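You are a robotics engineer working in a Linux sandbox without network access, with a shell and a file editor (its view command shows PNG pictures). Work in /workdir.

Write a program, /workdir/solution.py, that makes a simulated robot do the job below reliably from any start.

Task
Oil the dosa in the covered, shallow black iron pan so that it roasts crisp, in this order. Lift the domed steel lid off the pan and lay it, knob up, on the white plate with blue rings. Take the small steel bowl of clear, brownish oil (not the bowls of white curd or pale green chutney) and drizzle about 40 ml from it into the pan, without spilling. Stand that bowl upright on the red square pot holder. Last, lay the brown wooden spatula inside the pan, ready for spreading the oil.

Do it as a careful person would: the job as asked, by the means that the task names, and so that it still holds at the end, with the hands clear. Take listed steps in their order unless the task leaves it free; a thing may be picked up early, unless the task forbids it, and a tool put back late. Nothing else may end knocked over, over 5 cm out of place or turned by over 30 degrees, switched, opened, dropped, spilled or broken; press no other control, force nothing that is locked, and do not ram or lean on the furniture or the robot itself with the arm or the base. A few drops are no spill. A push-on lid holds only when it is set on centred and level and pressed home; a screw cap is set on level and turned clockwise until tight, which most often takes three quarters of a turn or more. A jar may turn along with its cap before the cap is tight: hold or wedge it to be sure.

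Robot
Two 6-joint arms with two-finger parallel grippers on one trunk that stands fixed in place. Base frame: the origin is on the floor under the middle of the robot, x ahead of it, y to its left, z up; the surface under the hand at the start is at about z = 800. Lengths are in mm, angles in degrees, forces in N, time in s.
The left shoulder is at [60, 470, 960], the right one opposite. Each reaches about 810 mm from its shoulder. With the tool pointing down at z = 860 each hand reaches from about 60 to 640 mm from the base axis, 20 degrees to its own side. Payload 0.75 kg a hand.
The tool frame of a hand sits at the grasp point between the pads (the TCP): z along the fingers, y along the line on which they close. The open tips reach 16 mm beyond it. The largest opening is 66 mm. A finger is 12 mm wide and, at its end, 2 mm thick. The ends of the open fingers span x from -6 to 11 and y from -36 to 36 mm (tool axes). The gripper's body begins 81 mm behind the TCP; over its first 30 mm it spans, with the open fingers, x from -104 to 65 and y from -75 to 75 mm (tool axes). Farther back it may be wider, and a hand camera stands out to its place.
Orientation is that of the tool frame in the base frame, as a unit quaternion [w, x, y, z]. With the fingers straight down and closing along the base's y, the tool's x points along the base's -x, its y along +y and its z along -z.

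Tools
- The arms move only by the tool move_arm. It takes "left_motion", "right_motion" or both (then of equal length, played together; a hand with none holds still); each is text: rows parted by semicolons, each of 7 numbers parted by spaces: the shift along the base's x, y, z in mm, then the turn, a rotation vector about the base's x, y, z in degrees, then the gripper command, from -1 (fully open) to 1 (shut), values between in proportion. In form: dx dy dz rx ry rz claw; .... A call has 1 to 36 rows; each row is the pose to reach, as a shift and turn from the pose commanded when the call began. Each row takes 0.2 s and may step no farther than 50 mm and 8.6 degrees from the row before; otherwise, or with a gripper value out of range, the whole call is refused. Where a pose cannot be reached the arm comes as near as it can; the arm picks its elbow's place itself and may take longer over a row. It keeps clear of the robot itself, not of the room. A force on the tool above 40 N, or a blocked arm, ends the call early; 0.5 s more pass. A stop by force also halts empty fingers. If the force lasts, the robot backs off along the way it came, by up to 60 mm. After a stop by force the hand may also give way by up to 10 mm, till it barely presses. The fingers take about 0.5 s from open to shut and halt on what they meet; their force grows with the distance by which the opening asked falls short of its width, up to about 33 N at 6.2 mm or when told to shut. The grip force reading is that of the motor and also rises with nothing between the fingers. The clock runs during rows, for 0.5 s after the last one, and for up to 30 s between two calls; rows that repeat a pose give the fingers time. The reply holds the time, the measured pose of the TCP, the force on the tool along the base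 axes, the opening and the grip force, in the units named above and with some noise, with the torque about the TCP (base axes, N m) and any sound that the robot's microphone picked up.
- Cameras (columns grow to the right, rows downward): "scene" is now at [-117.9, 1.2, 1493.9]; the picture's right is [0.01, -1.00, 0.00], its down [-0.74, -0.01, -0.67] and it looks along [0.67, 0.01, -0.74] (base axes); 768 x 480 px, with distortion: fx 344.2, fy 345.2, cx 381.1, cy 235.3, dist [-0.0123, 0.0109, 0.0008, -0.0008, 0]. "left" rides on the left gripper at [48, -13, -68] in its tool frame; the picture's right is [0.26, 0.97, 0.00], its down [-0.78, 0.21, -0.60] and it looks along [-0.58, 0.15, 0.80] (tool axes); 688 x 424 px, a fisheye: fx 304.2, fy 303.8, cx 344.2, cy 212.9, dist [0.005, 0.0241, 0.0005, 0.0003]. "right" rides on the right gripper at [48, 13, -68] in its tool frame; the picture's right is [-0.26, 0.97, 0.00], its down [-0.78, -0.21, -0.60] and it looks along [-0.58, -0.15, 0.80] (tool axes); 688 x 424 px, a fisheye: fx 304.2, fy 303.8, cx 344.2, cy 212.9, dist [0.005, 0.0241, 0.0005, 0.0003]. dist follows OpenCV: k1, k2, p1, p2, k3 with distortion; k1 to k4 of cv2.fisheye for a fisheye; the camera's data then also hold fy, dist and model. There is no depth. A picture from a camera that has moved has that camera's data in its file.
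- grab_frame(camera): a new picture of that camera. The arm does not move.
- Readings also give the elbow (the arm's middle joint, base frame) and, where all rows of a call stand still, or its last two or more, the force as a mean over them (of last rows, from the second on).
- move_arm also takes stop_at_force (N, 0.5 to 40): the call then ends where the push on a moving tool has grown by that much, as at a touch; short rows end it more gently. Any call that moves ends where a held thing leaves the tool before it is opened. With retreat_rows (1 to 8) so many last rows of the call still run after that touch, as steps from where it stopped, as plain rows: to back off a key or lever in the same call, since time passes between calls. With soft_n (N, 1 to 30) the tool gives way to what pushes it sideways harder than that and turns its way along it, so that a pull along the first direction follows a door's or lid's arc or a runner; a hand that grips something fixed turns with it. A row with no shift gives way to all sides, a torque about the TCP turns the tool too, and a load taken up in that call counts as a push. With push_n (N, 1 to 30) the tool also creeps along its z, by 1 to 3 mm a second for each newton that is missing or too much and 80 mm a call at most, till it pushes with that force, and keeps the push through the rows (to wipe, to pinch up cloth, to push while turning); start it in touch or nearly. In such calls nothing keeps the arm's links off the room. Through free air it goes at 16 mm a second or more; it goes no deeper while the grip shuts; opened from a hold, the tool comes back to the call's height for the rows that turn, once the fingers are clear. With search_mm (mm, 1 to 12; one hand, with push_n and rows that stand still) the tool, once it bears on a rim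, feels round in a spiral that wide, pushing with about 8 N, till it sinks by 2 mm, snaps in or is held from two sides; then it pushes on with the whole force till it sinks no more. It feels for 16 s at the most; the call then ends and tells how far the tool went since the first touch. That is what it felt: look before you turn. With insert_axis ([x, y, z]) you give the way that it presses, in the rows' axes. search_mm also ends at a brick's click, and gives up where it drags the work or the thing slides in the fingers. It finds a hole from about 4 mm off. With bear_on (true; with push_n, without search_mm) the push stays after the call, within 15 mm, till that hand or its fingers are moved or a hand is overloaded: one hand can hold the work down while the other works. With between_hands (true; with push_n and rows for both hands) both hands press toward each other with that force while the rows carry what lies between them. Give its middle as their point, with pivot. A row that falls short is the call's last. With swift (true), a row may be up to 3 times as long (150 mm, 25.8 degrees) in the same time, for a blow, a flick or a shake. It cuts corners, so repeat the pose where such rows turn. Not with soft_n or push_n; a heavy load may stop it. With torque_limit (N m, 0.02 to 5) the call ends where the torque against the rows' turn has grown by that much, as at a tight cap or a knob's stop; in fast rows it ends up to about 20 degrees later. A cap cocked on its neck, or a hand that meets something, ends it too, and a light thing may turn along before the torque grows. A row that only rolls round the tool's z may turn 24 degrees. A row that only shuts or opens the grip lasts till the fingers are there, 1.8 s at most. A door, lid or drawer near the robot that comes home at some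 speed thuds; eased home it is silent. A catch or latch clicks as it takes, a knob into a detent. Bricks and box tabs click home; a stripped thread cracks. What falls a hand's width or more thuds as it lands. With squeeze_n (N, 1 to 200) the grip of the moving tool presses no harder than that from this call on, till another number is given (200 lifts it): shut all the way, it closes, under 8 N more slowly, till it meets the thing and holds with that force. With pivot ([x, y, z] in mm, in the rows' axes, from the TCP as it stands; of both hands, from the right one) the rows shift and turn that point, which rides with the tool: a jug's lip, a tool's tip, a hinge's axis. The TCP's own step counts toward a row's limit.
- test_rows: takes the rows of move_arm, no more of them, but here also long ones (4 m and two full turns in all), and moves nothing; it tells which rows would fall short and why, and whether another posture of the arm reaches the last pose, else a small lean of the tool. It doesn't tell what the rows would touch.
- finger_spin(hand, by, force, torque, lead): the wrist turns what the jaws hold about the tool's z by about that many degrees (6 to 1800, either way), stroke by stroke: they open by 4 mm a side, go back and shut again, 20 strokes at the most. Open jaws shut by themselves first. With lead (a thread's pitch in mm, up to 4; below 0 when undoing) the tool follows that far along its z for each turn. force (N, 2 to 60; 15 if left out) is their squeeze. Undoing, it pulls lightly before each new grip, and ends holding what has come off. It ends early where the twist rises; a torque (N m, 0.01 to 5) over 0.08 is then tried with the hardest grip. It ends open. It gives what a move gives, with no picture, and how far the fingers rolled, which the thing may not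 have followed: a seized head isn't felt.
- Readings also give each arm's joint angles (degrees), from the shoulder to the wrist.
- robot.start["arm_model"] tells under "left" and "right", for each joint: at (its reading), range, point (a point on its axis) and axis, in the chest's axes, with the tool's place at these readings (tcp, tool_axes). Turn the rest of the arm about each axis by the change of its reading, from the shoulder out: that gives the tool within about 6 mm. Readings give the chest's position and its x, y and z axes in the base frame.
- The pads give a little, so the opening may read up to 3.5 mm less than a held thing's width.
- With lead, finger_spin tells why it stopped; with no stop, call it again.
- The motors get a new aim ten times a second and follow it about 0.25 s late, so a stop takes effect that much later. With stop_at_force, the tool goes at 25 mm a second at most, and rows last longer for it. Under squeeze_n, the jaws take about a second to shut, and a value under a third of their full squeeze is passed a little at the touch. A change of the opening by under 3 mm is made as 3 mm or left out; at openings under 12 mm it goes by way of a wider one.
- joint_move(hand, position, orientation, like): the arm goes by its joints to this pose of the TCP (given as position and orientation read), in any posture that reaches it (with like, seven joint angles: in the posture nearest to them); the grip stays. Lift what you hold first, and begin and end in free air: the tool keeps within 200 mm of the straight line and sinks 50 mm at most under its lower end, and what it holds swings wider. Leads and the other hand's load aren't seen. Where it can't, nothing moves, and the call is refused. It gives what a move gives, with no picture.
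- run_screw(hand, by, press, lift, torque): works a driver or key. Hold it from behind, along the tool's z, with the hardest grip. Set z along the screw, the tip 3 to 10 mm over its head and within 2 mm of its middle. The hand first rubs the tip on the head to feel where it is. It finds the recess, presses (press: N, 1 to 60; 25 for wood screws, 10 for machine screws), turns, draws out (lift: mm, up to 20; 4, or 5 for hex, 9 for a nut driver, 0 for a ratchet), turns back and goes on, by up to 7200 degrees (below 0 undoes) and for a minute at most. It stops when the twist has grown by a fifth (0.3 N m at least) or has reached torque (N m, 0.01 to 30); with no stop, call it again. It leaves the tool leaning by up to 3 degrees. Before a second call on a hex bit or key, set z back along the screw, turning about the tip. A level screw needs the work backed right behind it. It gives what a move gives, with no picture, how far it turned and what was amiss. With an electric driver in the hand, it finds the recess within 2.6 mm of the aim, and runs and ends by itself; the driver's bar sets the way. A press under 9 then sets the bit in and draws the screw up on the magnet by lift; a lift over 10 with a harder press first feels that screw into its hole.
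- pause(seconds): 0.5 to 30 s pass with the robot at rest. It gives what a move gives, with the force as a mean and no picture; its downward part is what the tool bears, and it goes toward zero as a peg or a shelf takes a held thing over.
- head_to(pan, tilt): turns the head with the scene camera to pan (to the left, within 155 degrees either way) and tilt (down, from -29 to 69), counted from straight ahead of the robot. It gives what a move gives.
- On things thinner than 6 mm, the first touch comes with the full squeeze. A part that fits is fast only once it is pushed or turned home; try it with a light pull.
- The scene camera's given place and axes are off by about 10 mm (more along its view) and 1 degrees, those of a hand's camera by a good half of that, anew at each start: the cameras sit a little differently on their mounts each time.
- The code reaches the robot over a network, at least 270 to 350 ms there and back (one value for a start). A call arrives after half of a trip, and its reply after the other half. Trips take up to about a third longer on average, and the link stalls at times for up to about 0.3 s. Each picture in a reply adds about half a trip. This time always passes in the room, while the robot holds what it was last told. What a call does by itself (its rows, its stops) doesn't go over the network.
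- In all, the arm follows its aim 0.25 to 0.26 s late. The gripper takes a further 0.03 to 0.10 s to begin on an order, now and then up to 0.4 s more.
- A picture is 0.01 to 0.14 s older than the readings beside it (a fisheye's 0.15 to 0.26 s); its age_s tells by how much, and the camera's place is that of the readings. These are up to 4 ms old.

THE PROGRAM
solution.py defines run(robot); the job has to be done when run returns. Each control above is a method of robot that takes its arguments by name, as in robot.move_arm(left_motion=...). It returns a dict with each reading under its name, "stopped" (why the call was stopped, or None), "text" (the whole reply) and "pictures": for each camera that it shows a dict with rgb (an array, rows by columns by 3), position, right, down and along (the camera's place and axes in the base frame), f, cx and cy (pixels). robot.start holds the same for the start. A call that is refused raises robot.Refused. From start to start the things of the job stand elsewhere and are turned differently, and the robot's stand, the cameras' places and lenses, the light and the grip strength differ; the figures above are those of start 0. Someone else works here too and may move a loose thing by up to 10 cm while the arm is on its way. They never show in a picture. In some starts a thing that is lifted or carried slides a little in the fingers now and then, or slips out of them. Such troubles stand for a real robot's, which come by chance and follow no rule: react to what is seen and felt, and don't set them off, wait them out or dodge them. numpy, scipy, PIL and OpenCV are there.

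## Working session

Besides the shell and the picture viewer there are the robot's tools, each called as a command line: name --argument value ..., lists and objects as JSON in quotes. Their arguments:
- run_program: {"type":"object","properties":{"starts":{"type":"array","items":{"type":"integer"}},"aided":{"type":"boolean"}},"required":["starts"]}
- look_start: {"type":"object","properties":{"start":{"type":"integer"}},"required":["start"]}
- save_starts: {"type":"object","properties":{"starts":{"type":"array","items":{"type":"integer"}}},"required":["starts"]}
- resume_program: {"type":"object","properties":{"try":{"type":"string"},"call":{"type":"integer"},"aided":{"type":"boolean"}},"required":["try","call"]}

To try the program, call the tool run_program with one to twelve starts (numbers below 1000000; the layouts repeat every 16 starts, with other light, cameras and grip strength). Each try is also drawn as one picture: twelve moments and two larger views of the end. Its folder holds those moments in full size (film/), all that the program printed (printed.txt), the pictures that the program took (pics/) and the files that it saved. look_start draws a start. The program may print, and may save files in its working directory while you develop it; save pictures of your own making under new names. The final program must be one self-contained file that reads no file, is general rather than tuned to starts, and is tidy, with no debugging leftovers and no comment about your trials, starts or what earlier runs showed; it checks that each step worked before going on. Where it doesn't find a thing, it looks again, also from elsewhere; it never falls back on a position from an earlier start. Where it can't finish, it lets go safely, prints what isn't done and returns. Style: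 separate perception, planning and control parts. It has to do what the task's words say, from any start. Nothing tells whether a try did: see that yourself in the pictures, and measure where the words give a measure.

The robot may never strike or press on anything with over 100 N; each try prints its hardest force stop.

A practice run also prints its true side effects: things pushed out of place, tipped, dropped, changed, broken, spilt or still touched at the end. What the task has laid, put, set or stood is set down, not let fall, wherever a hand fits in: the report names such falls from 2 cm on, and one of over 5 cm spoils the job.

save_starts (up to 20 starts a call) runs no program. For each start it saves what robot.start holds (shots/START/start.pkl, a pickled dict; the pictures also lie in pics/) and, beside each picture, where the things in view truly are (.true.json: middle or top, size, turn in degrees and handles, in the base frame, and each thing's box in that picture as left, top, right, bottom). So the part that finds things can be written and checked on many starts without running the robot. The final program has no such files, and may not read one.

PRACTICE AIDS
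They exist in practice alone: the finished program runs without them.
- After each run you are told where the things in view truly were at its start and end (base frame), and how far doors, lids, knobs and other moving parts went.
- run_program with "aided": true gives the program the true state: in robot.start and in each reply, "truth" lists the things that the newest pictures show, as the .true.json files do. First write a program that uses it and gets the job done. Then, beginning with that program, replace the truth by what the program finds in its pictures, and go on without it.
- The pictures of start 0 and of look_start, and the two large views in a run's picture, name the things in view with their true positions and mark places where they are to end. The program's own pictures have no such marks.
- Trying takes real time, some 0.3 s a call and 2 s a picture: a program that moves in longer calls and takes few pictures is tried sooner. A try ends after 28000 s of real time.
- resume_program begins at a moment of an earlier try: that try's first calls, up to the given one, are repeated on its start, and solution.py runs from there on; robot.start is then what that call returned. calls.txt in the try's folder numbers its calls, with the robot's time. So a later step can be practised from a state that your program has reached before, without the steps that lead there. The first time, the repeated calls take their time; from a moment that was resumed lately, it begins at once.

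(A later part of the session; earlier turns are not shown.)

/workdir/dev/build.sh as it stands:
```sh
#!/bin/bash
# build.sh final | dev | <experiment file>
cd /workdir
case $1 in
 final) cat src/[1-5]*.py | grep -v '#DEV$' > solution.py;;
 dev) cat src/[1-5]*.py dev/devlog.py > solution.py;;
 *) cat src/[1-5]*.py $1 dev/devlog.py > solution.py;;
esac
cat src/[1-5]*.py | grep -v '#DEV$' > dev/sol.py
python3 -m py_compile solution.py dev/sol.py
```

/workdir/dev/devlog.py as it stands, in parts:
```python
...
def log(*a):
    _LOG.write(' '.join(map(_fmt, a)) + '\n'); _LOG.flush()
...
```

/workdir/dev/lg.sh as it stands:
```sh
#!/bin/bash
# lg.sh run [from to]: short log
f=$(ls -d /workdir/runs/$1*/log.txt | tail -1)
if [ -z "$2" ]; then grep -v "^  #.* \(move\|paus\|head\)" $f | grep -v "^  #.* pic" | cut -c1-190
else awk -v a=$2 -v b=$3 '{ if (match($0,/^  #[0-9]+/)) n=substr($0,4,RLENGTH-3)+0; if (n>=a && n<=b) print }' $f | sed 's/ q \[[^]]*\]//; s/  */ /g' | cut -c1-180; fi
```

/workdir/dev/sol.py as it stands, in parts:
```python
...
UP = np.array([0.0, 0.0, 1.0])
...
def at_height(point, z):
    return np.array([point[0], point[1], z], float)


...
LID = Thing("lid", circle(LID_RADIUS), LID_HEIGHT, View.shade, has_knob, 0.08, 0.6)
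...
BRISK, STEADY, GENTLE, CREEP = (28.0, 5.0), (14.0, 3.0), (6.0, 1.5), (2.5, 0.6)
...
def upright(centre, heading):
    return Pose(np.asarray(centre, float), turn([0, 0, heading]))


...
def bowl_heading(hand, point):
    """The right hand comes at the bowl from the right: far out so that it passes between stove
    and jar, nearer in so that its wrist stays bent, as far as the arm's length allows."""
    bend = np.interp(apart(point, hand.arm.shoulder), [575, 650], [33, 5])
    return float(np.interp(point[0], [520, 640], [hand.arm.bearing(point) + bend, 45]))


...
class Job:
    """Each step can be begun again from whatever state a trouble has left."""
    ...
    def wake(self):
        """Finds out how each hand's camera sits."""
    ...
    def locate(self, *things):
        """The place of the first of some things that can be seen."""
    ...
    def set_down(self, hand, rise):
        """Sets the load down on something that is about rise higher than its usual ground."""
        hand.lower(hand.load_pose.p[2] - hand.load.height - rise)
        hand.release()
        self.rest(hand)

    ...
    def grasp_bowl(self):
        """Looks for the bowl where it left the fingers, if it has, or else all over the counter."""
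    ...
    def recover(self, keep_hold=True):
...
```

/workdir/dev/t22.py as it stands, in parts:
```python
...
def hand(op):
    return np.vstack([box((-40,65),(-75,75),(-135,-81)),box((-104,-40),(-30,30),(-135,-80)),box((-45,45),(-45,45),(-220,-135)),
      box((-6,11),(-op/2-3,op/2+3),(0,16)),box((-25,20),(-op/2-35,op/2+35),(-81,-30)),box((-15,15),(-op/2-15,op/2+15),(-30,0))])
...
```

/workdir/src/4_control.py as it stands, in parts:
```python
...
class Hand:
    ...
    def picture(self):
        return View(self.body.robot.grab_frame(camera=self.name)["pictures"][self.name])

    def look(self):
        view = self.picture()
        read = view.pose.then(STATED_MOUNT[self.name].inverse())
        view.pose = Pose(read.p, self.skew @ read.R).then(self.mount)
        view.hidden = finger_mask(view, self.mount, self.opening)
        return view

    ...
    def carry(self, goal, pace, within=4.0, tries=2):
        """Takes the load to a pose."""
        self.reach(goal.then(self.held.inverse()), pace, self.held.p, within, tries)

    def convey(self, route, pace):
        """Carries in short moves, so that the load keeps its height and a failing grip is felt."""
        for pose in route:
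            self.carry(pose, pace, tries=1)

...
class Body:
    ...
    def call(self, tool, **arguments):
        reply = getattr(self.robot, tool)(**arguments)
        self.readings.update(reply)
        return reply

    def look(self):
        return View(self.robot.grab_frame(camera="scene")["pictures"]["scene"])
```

View /tmp/m.png

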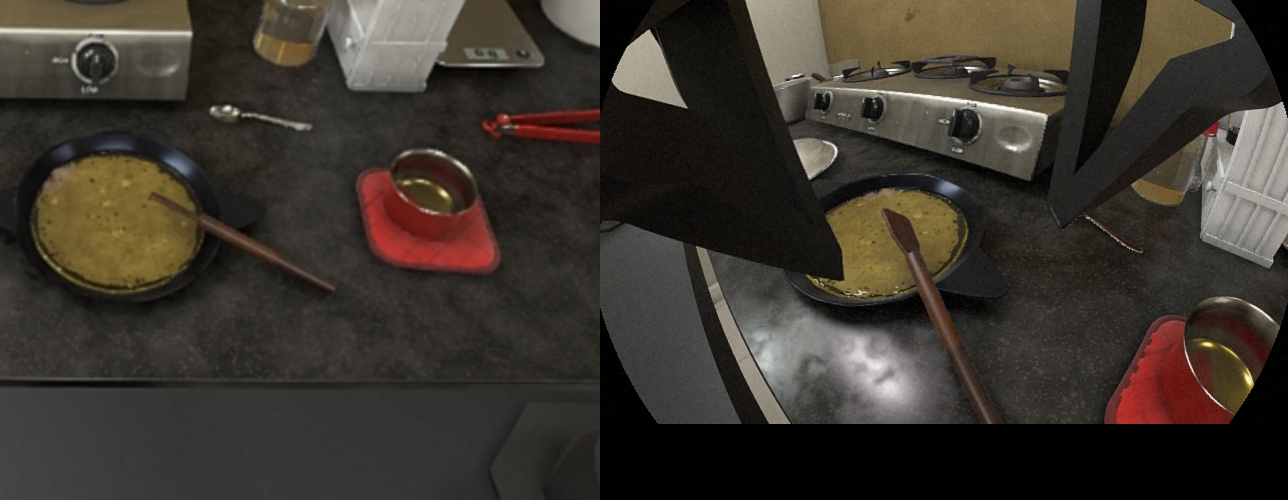

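```bash
cd /workdir && dev/lg.sh 020_start41 | tail -16; dev/lg.sh 020_start36 50 66 | sed 's/stops so far.*//' | cut -c1-125
```

```text
sighted spatula <[ 272.6 -330.3  812.8] tilt [-0.2  1.2] sup 0.86 yaw 272>
homing spatula <[ 276.1 -319.7  808.7] tilt [ 0.  -0.8] sup 0.97 yaw 272>
homing spatula <[ 276.5 -319.9  809.2] tilt [ 0. -1.] sup 0.97 yaw 272>
homing spatula <[ 287.5 -324.4  811.3] tilt [0.1 0. ] sup 0.00 yaw 272>
TROUBLE the spatula is not where it was seen
followed pan with the dosa <[392.    7.7 806. ] tilt [0. 0.] sup 0.90 yaw 0>
located spatula <[ 237.4 -375.7  807. ] tilt [-0. -0.] sup 0.99 yaw 264>
sighted spatula <[ 226.4 -379.5  815. ] tilt [0. 0.] sup 0.86 yaw 264>
homing spatula <[ 232.1 -373.6  809.6] tilt [ 0.1 -0.5] sup 0.92 yaw 265>
homing spatula <[ 235.2 -374.6  808.7] tilt [ 0.1 -1.1] sup 0.86 yaw 265>
in hand <[378.9  -0.5 848.4] tilt [-0. -0.] sup 0.70 yaw 233> [391.5   4.5 848.4] [-2.2  1.2  0. ]
followed pan with the dosa <[394.7   0.8 806. ] tilt [ 0. -0.] sup 0.85 yaw 0>
in hand <[394.1   2.8 849. ] tilt [-0. -0.] sup 0.69 yaw 231> [406.8   8.1 849. ] [12.6  5.   0. ]
followed pan with the dosa <[394.8   0.7 806. ] tilt [-0.  -0.1] sup 0.82 yaw 0>
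followed pan with the dosa <[391.1   7.6 806. ] tilt [-0.1  0. ] sup 0.92 yaw 0>
lies spatula <[398.7   1.8 820. ] tilt [-0. -0.] sup 0.87 yaw 230> 5.48
 #50 move r 2 t 99.9 [625.2, -180.3, 930.5] hd 44.7 lean 47.1 yz 1.8 F [-17.5, -5.9, -0.5] w 40.0 0.0 
 #51 pic right
homing oil bowl <[ 689.5 -178.1 863.3] tilt [ 0.1 -0.1] sup 0.98 yaw 0>
 #52 move r 5 t 102.7 [647.2, -155.3, 890.7] hd 45.3 lean 46.8 yz 2.6 F [-19.0, -8.2, 3.0] w 40.0 0.1 
 #53 pic right
homing oil bowl <[ 690.1 -176.6 863.2] tilt [ 0.1 -0.1] sup 0.97 yaw 0>
 #54 move r 5 t 105.3 [656.7, -147.9, 876.7] hd 45.2 lean 46.7 yz 2.5 F [-21.3, -8.6, 1.8] w 40.0 0.0 
 #55 move r 5 t 107.2 [656.2, -146.5, 856.1] hd 45.1 lean 47.0 yz 2.6 F [5.9, 1.5, 6.1] w 40.0 0.1 
 #56 move r 3 t 108.8 [656.9, -146.8, 855.8] hd 45.3 lean 47.2 yz 2.2 F [6.4, 1.1, 6.8] w 8.0 21.5 
 #57 move r 6 t 110.8 [653.2, -146.9, 856.0] hd 45.0 lean 45.3 yz -3.6 F [22.4, 7.7, -10.8] w 7.0 20.6 
 #58 move r 5 t 112.6 [658.6, -146.0, 880.0] hd 45.3 lean 47.9 yz -5.3 F [7.1, 2.4, -1.7] w 3.8 21.0 
 #59 move r 3 t 114.1 [658.7, -146.3, 879.6] hd 44.7 lean 48.3 yz -5.4 F [14.5, 5.4, 3.5] w 3.5 20.8 
 #60 move r 3 t 115.5 [657.4, -146.7, 879.7] hd 45.1 lean 47.7 yz -5.0 F [-10.4, -2.2, 2.6] w 3.5 21.3 
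 #61 move r 2 t 116.7 [657.3, -146.8, 879.7] hd 45.2 lean 47.6 yz -5.1 F [-10.7, -4.9, 2.3] w 3.5 20.8 
 #62 move r 6 t 119.1 [631.3, -148.0, 871.0] hd 45.3 lean 46.2 yz -4.3 F [-5.4, -1.2, 0.4] w 0.0 16.1 stopped in row 5 (right
TROUBLE the oil bowl slipped out of the fingers
 #63 move r 10 t 121.9 [633.3, -146.8, 920.0] hd 45.4 lean 46.1 yz -4.4 F [7.7, 4.4, -7.4] w 0.0 16.7 
 #64 move r 19 t 126.5 [308.2, -458.0, 1145.4] hd -0.2 lean 20.3 yz 1.4 F [3.7, 1.3, -6.4] w 65.9 0.1 
 #65 pic scene
followed pan with the dosa <[381.5 11.9 806. ] tilt [ 0.1 -0.1] sup 0.76 yaw 0>
 #66 move r 14 t 131.2 [530.2, -238.9, 1017.7] hd 34.9 lean 26.1 yz 3.3 F [-14.4, -6.6, -3.4] w 65.9 0.0 
```

```bash
cd /workdir && cat > dev/e21.py <<'E'

# practice experiment: how the bowl's grip holds over repeated lifts
def run(robot):
    job = Job(robot); job.wake(); hand = job.right
    job.pan = job.locate(LID); home = None
    for k in range(8):
        ws = []
        try:
            rim = job.grasp_bowl(); ws.append(hand.opening); hand.narrowest = 0
            home = rim if home is None else home
            heading = bowl_heading(hand, rim)
            hand.carry(upright(rim + 18 * UP, heading), GENTLE, tries=4); ws.append(hand.opening)
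            hand.convey([upright(rim + 40 * UP, heading)] * 2, GENTLE); ws.append(hand.opening)
            job.body.call("pause", seconds=8); ws.append(hand.opening)
            hand.convey([upright(at_height(home, rim[2] + 30), heading)] * 2, GENTLE); ws.append(hand.opening)
            job.set_down(hand, 0)
        except Trouble as t:
            ws.append(str(t)[-22:]); job.recover()
        log('CYCLE', k, ws)
E
dev/build.sh dev/e21.py
```

```text
(no output)
```

run_program --starts '[36,19,24]'

```text
start 36: the program ran to its end; ended at 475 s after 225 calls; force stops 0; side effects: none; picture: runs/021_start36/film.png
truly, at the start (base frame, mm): steel pan lid middle [400.0, 0.0, 852.0], turned -90.0 degrees; dinner plate middle [380.0, 320.0, 812.0], turned -90.0 degrees; steel oil bowl middle [688.0, -166.0, 831.0], turned -90.0 degrees; iron dosa pan middle [400.0, 0.0, 813.0], turned -90.0 degrees; pot holder middle [423.0, -318.0, 806.0], turned -139.0 degrees; wooden spatula middle [260.0, -321.0, 807.0], turned 93.0 degrees; oil spoon middle [565.0, -200.0, 807.0], turned 82.0 degrees; right burner knob middle [588.0, 26.0, 881.0], turned to 0.0 degrees (shut 0.0, open 170.0); lid middle [722.0, -263.0, 940.0], turned -72.0 degrees; middle burner knob middle [588.0, 257.0, 881.0], turned to 0.0 degrees (shut 0.0, open 170.0); oil jar middle [722.0, -263.0, 874.0], turned -72.0 degrees; black pepper jar middle [780.0, -395.0, 1045.0], turned 180.0 degrees; turmeric jar middle [765.0, -395.0, 923.0], turned 180.0 degrees; lid middle [786.0, -312.0, 913.0], turned -90.0 degrees; spice rack middle [778.0, -393.0, 951.0], turned -90.0 degrees; salt jar middle [786.0, -312.0, 860.0], turned -90.0 degrees
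truly, at the end (base frame, mm): steel pan lid middle [400.0, 0.0, 852.0], turned -90.0 degrees; dinner plate middle [380.0, 320.0, 812.0], turned -90.0 degrees; steel oil bowl middle [681.0, -170.0, 831.0], turned -171.0 degrees; iron dosa pan middle [400.0, 0.0, 813.0], turned -90.0 degrees; pot holder middle [423.0, -318.0, 806.0], turned -139.0 degrees; wooden spatula middle [260.0, -321.0, 807.0], turned 93.0 degrees; iron turner middle [260.0, 491.0, 804.0], turned -90.0 degrees; left burner knob middle [588.0, 483.0, 881.0], turned to 0.0 degrees (shut 0.0, open 170.0); lid middle [690.0, -395.0, 1079.0], turned 180.0 degrees; paprika jar middle [690.0, -395.0, 1045.0], turned 180.0 degrees; lid middle [685.0, -395.0, 957.0], turned 180.0 degrees; middle burner knob middle [588.0, 257.0, 881.0], turned to 0.0 degrees (shut 0.0, open 170.0); dish cloth middle [303.0, -703.0, 801.0], its own corners [[224.0, -618.0, 801.0], [219.0, -777.0, 801.0], [378.0, -784.0, 801.0], [383.0, -625.0, 801.0]], 100% lying open; cinnamon jar middle [685.0, -395.0, 923.0], turned 180.0 degrees
truly, parts that move: right burner knob turns from 0 (shut) to 170 (open) degrees: 0 at the start, 0 to 0 on the way, 0 at the end; middle burner knob turns from 0 (shut) to 170 (open) degrees: 0 at the start, 0 to 0 on the way, 0 at the end; left burner knob turns from 0 (shut) to 170 (open) degrees: 0 at the start, 0 to 0 on the way, 0 at the end

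start 19: the program ran to its end; ended at 494 s after 234 calls; force stops 0; side effects: spilled 12 ml or g; something was spilt; picture: runs/021_start19/film.png
truly, at the start (base frame, mm): steel pan lid middle [400.0, 0.0, 852.0], turned -90.0 degrees; dinner plate middle [380.0, 320.0, 812.0], turned -90.0 degrees; steel oil bowl middle [688.0, -166.0, 831.0], turned -90.0 degrees; iron dosa pan middle [400.0, 0.0, 813.0], turned -90.0 degrees; pot holder middle [429.0, -301.0, 806.0], turned -88.0 degrees; wooden spatula middle [266.0, -354.0, 807.0], turned -74.0 degrees; right burner knob middle [588.0, 26.0, 881.0], turned to 0.0 degrees (shut 0.0, open 170.0); middle burner knob middle [588.0, 257.0, 881.0], turned to 0.0 degrees (shut 0.0, open 170.0); oil spoon middle [565.0, -200.0, 807.0], turned 82.0 degrees; low pan support middle [778.0, 27.0, 925.0], turned -45.0 degrees; burner head middle [778.0, 27.0, 913.0], turned -90.0 degrees; drip tray middle [778.0, 27.0, 905.0], turned -70.0 degrees
truly, at the end (base frame, mm): steel pan lid middle [400.0, 0.0, 852.0], turned -90.0 degrees; dinner plate middle [380.0, 320.0, 812.0], turned -90.0 degrees; steel oil bowl middle [684.0, -166.0, 831.0], turned -145.0 degrees; iron dosa pan middle [400.0, 0.0, 813.0], turned -90.0 degrees; pot holder middle [429.0, -301.0, 806.0], turned -88.0 degrees; wooden spatula middle [266.0, -354.0, 807.0], turned -74.0 degrees; iron turner middle [260.0, 491.0, 804.0], turned -90.0 degrees; left burner knob middle [588.0, 483.0, 881.0], turned to 0.0 degrees (shut 0.0, open 170.0); lid middle [690.0, -395.0, 1079.0], turned 180.0 degrees; paprika jar middle [690.0, -395.0, 1045.0], turned 180.0 degrees; middle burner knob middle [588.0, 257.0, 881.0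], turned to 0.0 degrees (shut 0.0, open 170.0); lid middle [685.0, -395.0, 957.0], turned 180.0 degrees; dish cloth middle [303.0, -703.0, 801.0], its own corners [[224.0, -618.0, 801.0], [219.0, -777.0, 801.0], [378.0, -784.0, 801.0], [383.0, -625.0, 801.0]], 100% lying open; cinnamon jar middle [685.0, -395.0, 923.0], turned 180.0 degrees
truly, parts that move: right burner knob turns from 0 (shut) to 170 (open) degrees: 0 at the start, 0 to 0 on the way, 0 at the end; middle burner knob turns from 0 (shut) to 170 (open) degrees: 0 at the start, 0 to 0 on the way, 0 at the end; left burner knob turns from 0 (shut) to 170 (open) degrees: 0 at the start, 0 to 0 on the way, 0 at the end

start 24: the program ran to its end; ended at 470 s after 222 calls; force stops 0; side effects: none; picture: runs/021_start24/film.png
truly, at the start (base frame, mm): steel pan lid middle [400.0, 0.0, 852.0], turned -90.0 degrees; dinner plate middle [380.0, 320.0, 812.0], turned -90.0 degrees; steel oil bowl middle [688.0, -166.0, 831.0], turned -90.0 degrees; iron dosa pan middle [400.0, 0.0, 813.0], turned -90.0 degrees; pot holder middle [444.0, -374.0, 806.0], turned 85.0 degrees; wooden spatula middle [272.0, -348.0, 807.0], turned 64.0 degrees; right burner knob middle [588.0, 25.0, 881.0], turned to 0.0 degrees (shut 0.0, open 170.0); middle burner knob middle [588.0, 257.0, 881.0], turned to 0.0 degrees (shut 0.0, open 170.0); oil spoon middle [565.0, -200.0, 807.0], turned 82.0 degrees; low pan support middle [778.0, 26.0, 925.0], turned -45.0 degrees; burner head middle [778.0, 26.0, 913.0], turned -90.0 degrees; drip tray middle [778.0, 26.0, 905.0], turned -70.0 degrees
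truly, at the end (base frame, mm): steel pan lid middle [400.0, 0.0, 852.0], turned -90.0 degrees; dinner plate middle [380.0, 320.0, 812.0], turned -90.0 degrees; steel oil bowl middle [684.0, -167.0, 831.0], turned -151.0 degrees; iron dosa pan middle [400.0, 0.0, 813.0], turned -90.0 degrees; pot holder middle [444.0, -374.0, 806.0], turned 85.0 degrees; wooden spatula middle [272.0, -348.0, 807.0], turned 64.0 degrees; iron turner middle [260.0, 491.0, 804.0], turned -90.0 degrees; left burner knob middle [588.0, 483.0, 881.0], turned to 0.0 degrees (shut 0.0, open 170.0); lid middle [690.0, -395.0, 1079.0], turned 180.0 degrees; paprika jar middle [690.0, -395.0, 1045.0], turned 180.0 degrees; middle burner knob middle [588.0, 257.0, 881.0], turned to 0.0 degrees (shut 0.0, open 170.0); lid middle [685.0, -395.0, 957.0], turned 180.0 degrees; dish cloth middle [303.0, -703.0, 801.0], its own corners [[224.0, -618.0, 801.0], [219.0, -777.0, 801.0], [378.0, -785.0, 801.0], [383.0, -625.0, 801.0]], 100% lying open; cinnamon jar middle [685.0, -395.0, 923.0], turned 180.0 degrees
truly, parts that move: right burner knob turns from 0 (shut) to 170 (open) degrees: 0 at the start, 0 to 0 on the way, 0 at the end; middle burner knob turns from 0 (shut) to 170 (open) degrees: 0 at the start, 0 to 0 on the way, 0 at the end; left burner knob turns from 0 (shut) to 170 (open) degrees: 0 at the start, 0 to 0 on the way, 0 at the end
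```

```bash
cd /workdir && grep CYCLE runs/021_*/log.txt | cut -c10-
```

```text
start19/log.txt:CYCLE 0 [7.8, 6.4, 6.4, 6.4, 6.4]
start19/log.txt:CYCLE 1 [7.0, 6.2, 6.2, 6.2, 6.2]
start19/log.txt:CYCLE 2 [6.2, 4.5, 4.5, 4.3, 4.3]
start19/log.txt:CYCLE 3 [6.7, 4.5, 4.5, 2.8, 3.6]
start19/log.txt:CYCLE 4 [7.8, 6.4, 6.4, 6.4, 6.4]
start19/log.txt:CYCLE 5 [7.0, 5.9, 5.6, 5.6, 5.6]
start19/log.txt:CYCLE 6 [6.9, 4.6, 4.6, 4.6, 4.6]
start19/log.txt:CYCLE 7 [6.9, 5.2, 5.0, 5.0, 5.0]
start24/log.txt:CYCLE 0 [7.5, 6.2, 5.9, 5.9, 5.9]
start24/log.txt:CYCLE 1 [7.0, 6.2, 6.2, 6.2, 6.2]
start24/log.txt:CYCLE 2 [6.6, 4.6, 4.6, 4.6, 4.6]
start24/log.txt:CYCLE 3 [7.7, 6.2, 6.2, 6.2, 6.2]
start24/log.txt:CYCLE 4 [7.0, 6.2, 6.2, 6.2, 6.2]
start24/log.txt:CYCLE 5 [7.0, 4.6, 4.6, 4.4, 4.4]
start24/log.txt:CYCLE 6 [7.3, 4.6, 4.6, 4.6, 4.6]
start24/log.txt:CYCLE 7 [7.7, 6.2, 6.2, 6.2, 6.2]
start36/log.txt:CYCLE 0 [8.3, 7.0, 7.0, 7.0, 7.0]
start36/log.txt:CYCLE 1 [7.0, 4.5, 4.5, 4.5, 4.5]
start36/log.txt:CYCLE 2 [7.7, 6.1, 6.1, 6.1, 6.1]
start36/log.txt:CYCLE 3 [7.7, 6.4, 6.4, 6.4, 6.4]
start36/log.txt:CYCLE 4 [8.3, 6.1, 6.1, 5.8, 5.8]
start36/log.txt:CYCLE 5 [8.3, 7.0, 7.0, 7.0, 7.0]
start36/log.txt:CYCLE 6 [7.0, 5.1, 5.1, 5.1, 5.1]
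start36/log.txt:CYCLE 7 [8.3, 6.7, 6.7, 6.4, 6.4]
```

```bash
cd /workdir && n=$(grep -n "CYCLE 3" runs/021_start19/log.txt | cut -d: -f1); sed -n "$((n-18)),$((n))p" runs/021_start19/log.txt | sed 's/ q \[[^]]*\]//; s/  */ /g' | cut -c1-130; grep -n "pause" runs/021_start19/calls.txt | head -5; cat > dev/e22.py <<'E'

def run(robot):
    job = Job(robot)
    job.right.picture(); job.body.look()
    for o in robot.truth.values():
        if 'bowl' in o['name']: log(o)
E
dev/build.sh dev/e22.py
```

```text
 #106 move r 5 t 223.2 [650.9, -122.7, 871.4] hd 45.1 lean 44.9 yz -4.9 F [-23.5, -11.8, 1.1] w 40.0 0.1 
 #107 move r 5 t 225.1 [650.8, -124.6, 851.7] hd 44.9 lean 45.1 yz -4.9 F [7.6, 3.3, 4.8] w 40.0 0.0 
 #108 move r 3 t 226.9 [651.3, -125.5, 851.9] hd 45.2 lean 45.2 yz -5.3 F [-7.8, -5.0, 5.9] w 6.7 33.1 
 #109 move r 6 t 228.9 [648.8, -124.6, 854.3] hd 45.1 lean 44.5 yz -11.2 F [25.1, 12.4, -10.2] w 5.0 32.7 
 #110 move r 4 t 230.6 [650.9, -124.5, 870.5] hd 45.0 lean 46.1 yz -12.4 F [26.6, 14.3, -8.5] w 4.5 32.8 
 #111 move r 5 t 232.4 [653.3, -127.4, 889.0] hd 45.1 lean 46.0 yz -12.2 F [-1.7, 0.9, -12.3] w 4.5 33.2 
 #112 move r 2 t 233.6 [651.9, -124.7, 895.6] hd 45.4 lean 46.3 yz -12.2 F [25.3, 13.4, -7.1] w 4.5 32.8 
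 #113 paus r 1 t 242.4 [650.8, -122.9, 901.8] hd 45.6 lean 46.7 yz -12.5 F [10.5, 7.2, -7.0] w 2.8 33.1 
 #114 move r 5 t 244.2 [652.0, -126.8, 895.3] hd 45.2 lean 47.6 yz -13.3 F [4.5, 3.3, 5.0] w 2.7 33.4 
 #115 move r 4 t 245.9 [649.7, -129.5, 881.3] hd 45.0 lean 46.0 yz -12.4 F [-11.7, -5.1, 4.4] w 3.6 33.4 
 #116 move r 5 t 247.8 [651.3, -128.7, 873.1] hd 44.7 lean 46.9 yz -12.2 F [-4.5, -1.3, 14.2] w 4.1 33.2 
 #117 move r 3 t 249.2 [651.7, -128.2, 872.9] hd 44.6 lean 47.0 yz -12.1 F [-17.3, -8.5, 15.1] w 4.1 32.6 
 #118 move r 3 t 250.7 [652.9, -127.3, 872.6] hd 44.7 lean 47.4 yz -12.2 F [-11.0, -6.0, 15.6] w 4.1 32.9 
 #119 move r 3 t 252.1 [653.1, -126.2, 872.6] hd 44.5 lean 47.8 yz -12.3 F [-12.0, -5.8, 16.8] w 4.1 33.5 
 #120 move r 2 t 253.3 [653.0, -126.0, 872.6] hd 44.6 lean 47.7 yz -12.3 F [-11.2, -5.6, 11.3] w 4.1 32.7 
 #121 move r 3 t 254.9 [648.9, -129.0, 852.6] hd 44.8 lean 45.5 yz -11.9 F [3.3, 1.0, 3.4] w 37.9 0.0 
 #122 move r 10 t 257.8 [647.1, -130.0, 895.4] hd 45.1 lean 44.7 yz -11.7 F [3.7, 1.1, -8.4] w 37.9 0.1 
 #123 move r 20 t 262.6 [311.5, -456.0, 1147.4] hd -0.4 lean 25.0 yz -5.4 F [1.8, 2.1, -9.1] w 65.9 0.0 
CYCLE 3 [6.7, 4.5, 4.5, 2.8, 3.6]
26:26 63.5 s pause
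54:54 121.3 s pause
84:84 182.5 s pause
113:113 242.4 s pause
139:139 298.2 s pause
```

resume_program --try "021_start19" --call 113 --aided true

```text
start 19: the program ran to its end; ended at 244 s after 2 calls; force stops 0; side effects: spilled 14 ml or g; oil bowl is still touched; something was spilt; picture: runs/022_start19/film.png
truly, at the start (base frame, mm): steel pan lid middle [400.0, 0.0, 852.0], turned -90.0 degrees; dinner plate middle [380.0, 320.0, 812.0], turned -90.0 degrees; steel oil bowl middle [688.0, -166.0, 831.0], turned -90.0 degrees; iron dosa pan middle [400.0, 0.0, 813.0], turned -90.0 degrees; pot holder middle [429.0, -301.0, 806.0], turned -88.0 degrees; wooden spatula middle [266.0, -354.0, 807.0], turned -74.0 degrees; right burner knob middle [588.0, 26.0, 881.0], turned to 0.0 degrees (shut 0.0, open 170.0); middle burner knob middle [588.0, 257.0, 881.0], turned to 0.0 degrees (shut 0.0, open 170.0); oil spoon middle [565.0, -200.0, 807.0], turned 82.0 degrees; low pan support middle [778.0, 27.0, 925.0], turned -45.0 degrees; burner head middle [778.0, 27.0, 913.0], turned -90.0 degrees; drip tray middle [778.0, 27.0, 905.0], turned -70.0 degrees
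truly, at the end (base frame, mm): steel pan lid middle [400.0, 0.0, 852.0], turned -90.0 degrees; dinner plate middle [380.0, 320.0, 812.0], turned -90.0 degrees; steel oil bowl middle [679.0, -151.0, 843.0], turned -112.0 degrees; iron dosa pan middle [400.0, 0.0, 813.0], turned -90.0 degrees; pot holder middle [429.0, -301.0, 806.0], turned -88.0 degrees; wooden spatula middle [266.0, -354.0, 807.0], turned -74.0 degrees; oil spoon middle [565.0, -200.0, 807.0], turned 82.0 degrees; oil jar middle [722.0, -263.0, 874.0], turned -72.0 degrees; lid middle [722.0, -263.0, 940.0], turned -72.0 degrees; right burner knob middle [588.0, 26.0, 881.0], turned to 0.0 degrees (shut 0.0, open 170.0); burner head middle [778.0, 27.0, 913.0], turned -90.0 degrees; drip tray middle [778.0, 27.0, 905.0], turned -70.0 degrees; low pan support middle [778.0, 27.0, 925.0], turned -45.0 degrees; lid middle [786.0, -312.0, 913.0], turned -90.0 degrees; salt jar middle [786.0, -312.0, 860.0], turned -90.0 degrees; cinnamon jar middle [685.0, -395.0, 923.0], turned 180.0 degrees
truly, parts that move: right burner knob turns from 0 (shut) to 170 (open) degrees: 0 at the start, 0 to 0 on the way, 0 at the end; middle burner knob turns from 0 (shut) to 170 (open) degrees: 0 at the start, 0 to 0 on the way, 0 at the end; left burner knob turns from 0 (shut) to 170 (open) degrees: 0 at the start, 0 to 0 on the way, 0 at the end
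```

```bash
cd /workdir && tail -1 runs/022_start19/log.txt | cut -c1-400; python3 - <<'E'
import cv2,numpy as np,glob
d='runs/022_start19/'
b=cv2.imread(d+'v001_right.png')[::-1,::-1]
c=cv2.imread(sorted(glob.glob('runs/020_start37/v*_right.png'))[3])[::-1,::-1]
g=lambda x:(np.clip((x/255.)**0.7,0,1)*255).astype(np.uint8)
cv2.imwrite('/tmp/m.png',np.hstack([g(b),g(c)]))
E
```

```text
{'name': 'steel oil bowl', 'centre': [679.0, -151.0, 843.0], 'size': [96.0, 94.0, 62.0], 'yaw': -112.0, 'tilt': 27, 'foot_top_z': [786.0, 901.0]}
```

View /tmp/m.png

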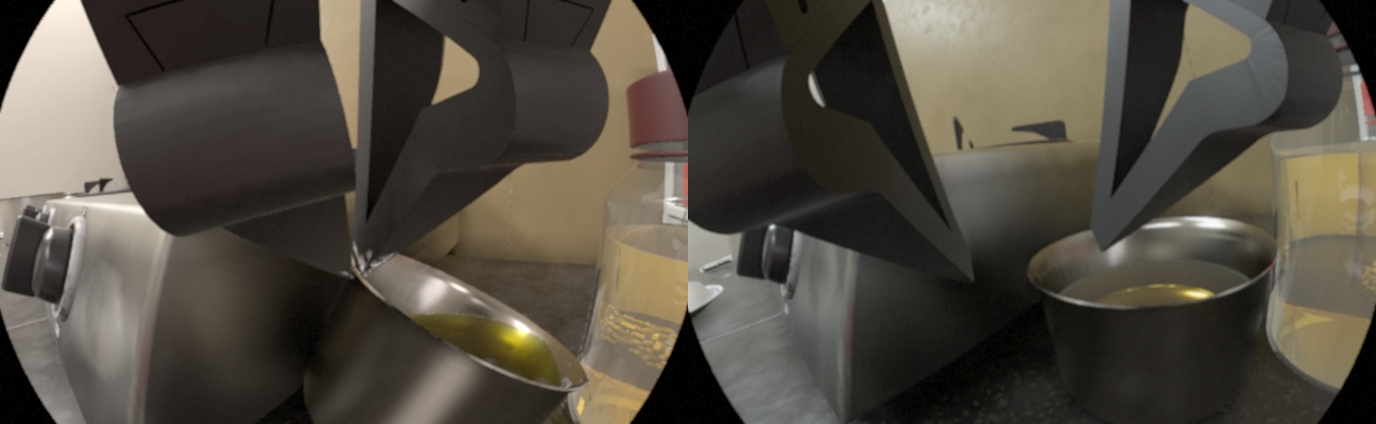

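```bash
cd /workdir && for a in "011_start19 48 54" "017_start19 53 60" "013_start19 1 12" "014_start24 79 83"; do echo "== $a"; dev/lg.sh $a | grep move | sed 's/stops so far.*//; s/the force on.*//' | cut -c1-135; done; dev/lg.sh 017_start19 | grep -m2 gauge; dev/lg.sh 019_start16 | grep gauge | cut -c1-130;  dev/lg.sh 020_start36 | grep gauge | cut -c1-130
```

```text
== 011_start19 48 54
 #48 move r 3 t 100.0 [650.4, -124.0, 851.1] hd 45.5 lean 45.3 yz -5.6 F [10.3, 4.4, 6.7] w 7.3 33.5 
 #49 move r 7 t 102.2 [647.3, -124.6, 860.3] hd 45.4 lean 44.7 yz -11.7 F [22.9, 12.9, -8.2] w 5.7 32.7 
 #50 move r 4 t 103.8 [648.4, -123.4, 871.4] hd 45.3 lean 45.5 yz -12.2 F [-0.5, 1.4, -10.8] w 5.6 32.8 
 #52 move r 21 t 109.3 [530.0, -144.1, 898.3] hd 55.6 lean 47.2 yz -12.7 F [16.1, 7.7, -9.2] w 2.7 33.4 
 #53 move l 18 t 113.8 [366.2, 112.1, 1007.6] hd -81.6 lean 6.5 yz -0.2 F [-11.1, 12.5, -5.6] w 65.7 0.0 
== 017_start19 53 60
 #53 move r 3 t 108.3 [649.2, -124.8, 850.2] hd 45.7 lean 44.8 yz -5.5 F [1.4, 1.2, 5.2] w 7.8 33.3 
 #54 move r 7 t 110.5 [647.3, -125.0, 861.3] hd 45.3 lean 44.6 yz -11.1 F [26.2, 15.0, -8.3] w 6.6 33.2 
 #55 move r 4 t 112.1 [649.5, -125.1, 874.2] hd 45.7 lean 45.8 yz -12.9 F [25.9, 13.1, -6.9] w 6.6 33.5 
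 #56 move r 6 t 114.1 [626.4, -124.6, 880.9] hd 46.1 lean 45.7 yz -12.6 F [24.7, 14.5, -8.2] w 6.6 33.0 
 #57 move r 6 t 116.1 [604.3, -126.2, 891.3] hd 46.2 lean 47.3 yz -13.8 F [20.3, 10.8, -3.5] w 2.9 32.9 
 #58 move r 2 t 117.4 [602.2, -126.7, 890.9] hd 46.6 lean 45.9 yz -12.7 F [-11.9, -8.5, -0.7] w 2.9 32.8 
 #59 move r 5 t 119.2 [601.6, -123.2, 880.2] hd 46.5 lean 47.0 yz -12.6 F [-2.7, 1.0, 8.2] w 3.6 33.2 
 #60 move r 3 t 120.6 [601.6, -123.4, 874.8] hd 46.5 lean 46.7 yz -12.5 F [1.4, 3.0, 7.5] w 3.9 32.6 
== 013_start19 1 12
 #1 move r 5 t 106.1 [633.7, -126.4, 877.9] hd 46.9 lean 46.0 yz -12.5 F [25.1, 13.7, -8.5] w 5.5 33.5 
 #3 move r 5 t 108.4 [610.8, -125.8, 876.5] hd 48.4 lean 45.8 yz -12.2 F [22.2, 12.9, -9.1] w 5.5 33.1 
 #5 move r 4 t 110.5 [595.5, -129.5, 874.7] hd 49.9 lean 45.6 yz -11.9 F [20.9, 11.6, -7.6] w 5.5 32.8 
 #7 move r 5 t 113.2 [577.0, -130.4, 885.1] hd 51.2 lean 46.5 yz -12.7 F [3.0, 2.5, 0.7] w 0.0 25.9 stopped in row 5 (right hand): the 
 R.move(Pose(g.p+np.array([-18,-2,1])*i,turn([0,0,1.5*i])@g.R),GENTLE); R.look()
 File "solution.py", line 797, in move
== 014_start24 79 83
 #79 move r 3 t 163.3 [653.0, -131.9, 852.5] hd 45.2 lean 45.6 yz -3.8 F [-9.4, -4.4, 5.5] w 7.7 31.7 
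 #80 move r 7 t 165.6 [651.4, -130.7, 863.0] hd 45.1 lean 45.5 yz -9.8 F [23.5, 12.3, -8.5] w 3.7 31.7 
 #81 move r 2 t 166.8 [651.0, -130.2, 863.5] hd 45.1 lean 45.5 yz -9.7 F [21.7, 11.5, -10.0] w 4.2 32.4 
 #82 move r 3 t 168.2 [649.4, -132.3, 858.8] hd 44.9 lean 45.2 yz -9.9 F [11.7, 3.6, 0.3] w 4.2 31.8 
 #83 move r 3 t 169.6 [649.9, -132.2, 858.6] hd 44.9 lean 45.5 yz -10.0 F [9.1, 4.3, 0.9] w 4.2 31.8 
gauge <[390.   34.7 910.8] tilt [ 0.1 -2.5] sup 0.78 yaw 0> off [11.5 -6.9 10.3] read [-0.3 -0. ] depth 36.05 [-2.2 -0.6] 0.6
gauge <[389.9  34.9 911.4] tilt [-0.  -2.6] sup 0.77 yaw 0> off [11.4 -6.7 10.9] read [-0.3 -0. ] depth 34.73 [0.8 0.2] 0.76
gauge <[453.8  87.2 900.3] tilt [-0.6 -3.4] sup 0.89 yaw 0> off [ 4.6 -6.8 -0.4] read [-0.3  0. ] depth 21.21 [ 1.6 -0.4] 0.05
gauge <[452.8  88.4 894.8] tilt [-2.6 -6.3] sup 0.84 yaw 0> off [ 4.7 -6.4  0.1] read [0.2 0. ] depth 27.84 [ 1.9 -0.5] 0.03
gauge <[452.6  87.2 896.8] tilt [ 2.  -0.9] sup 0.87 yaw 0> off [ 2.9 -5.  -0.5] read [-0.1 -0.3] depth 25.1 [ 1.5 -0.3] 0.03
gauge <[452.1  87.9 893.8] tilt [ 2.2 -0.4] sup 0.86 yaw 0> off [ 3.1 -4.8 -0.1] read [-0.   0.2] depth 28.1 [ 1.8 -0.4] 0.03
gauge <[393.1  11.2 898.6] tilt [-2.6 -3.9] sup 0.82 yaw 0> off [-14.2   6.6  -0.1] read [0.  0.1] depth 21.72 [-0.6 -0. ] 0.07
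gauge <[392.9   8.  895.9] tilt [-0.9  0.1] sup 0.77 yaw 0> off [-12.9   5.5  -0.5] read [0.3 0.2] depth 21.86 [-0.6 -0. ] 0.07
gauge <[393.6   7.5 897.3] tilt [-1.2 -0.6] sup 0.78 yaw 0> off [-12.8   5.7   0.1] read [-0.2  0. ] depth 24.55 [-0.7 -0. ] 0.05
gauge <[393.9   9.2 896.8] tilt [-2.4 -4.6] sup 0.82 yaw 0> off [-12.1   6.5  -0.4] read [-0.1  0.1] depth 28.33 [-0.8 -0. ] 0.05
gauge <[395.3   9.3 898.8] tilt [-1.6 -0.5] sup 0.76 yaw 0> off [-11.1   6.    0.5] read [-0.1 -0.3] depth 28.26 [-0.9 -0.1] 0.05
gauge <[395.6   7.9 896.4] tilt [-2.1 -3.5] sup 0.78 yaw 0> off [-10.5   5.9  -0.3] read [-0.3  0.5] depth 29.14 [-0.7 -0. ] 0.05
gauge <[397.1   8.1 897.3] tilt [-0.8  0. ] sup 0.81 yaw 0> off [-9.6  5.1  0.4] read [ 0.2 -0. ] depth 29.0 [-0.6 -0.1] 0.04
```

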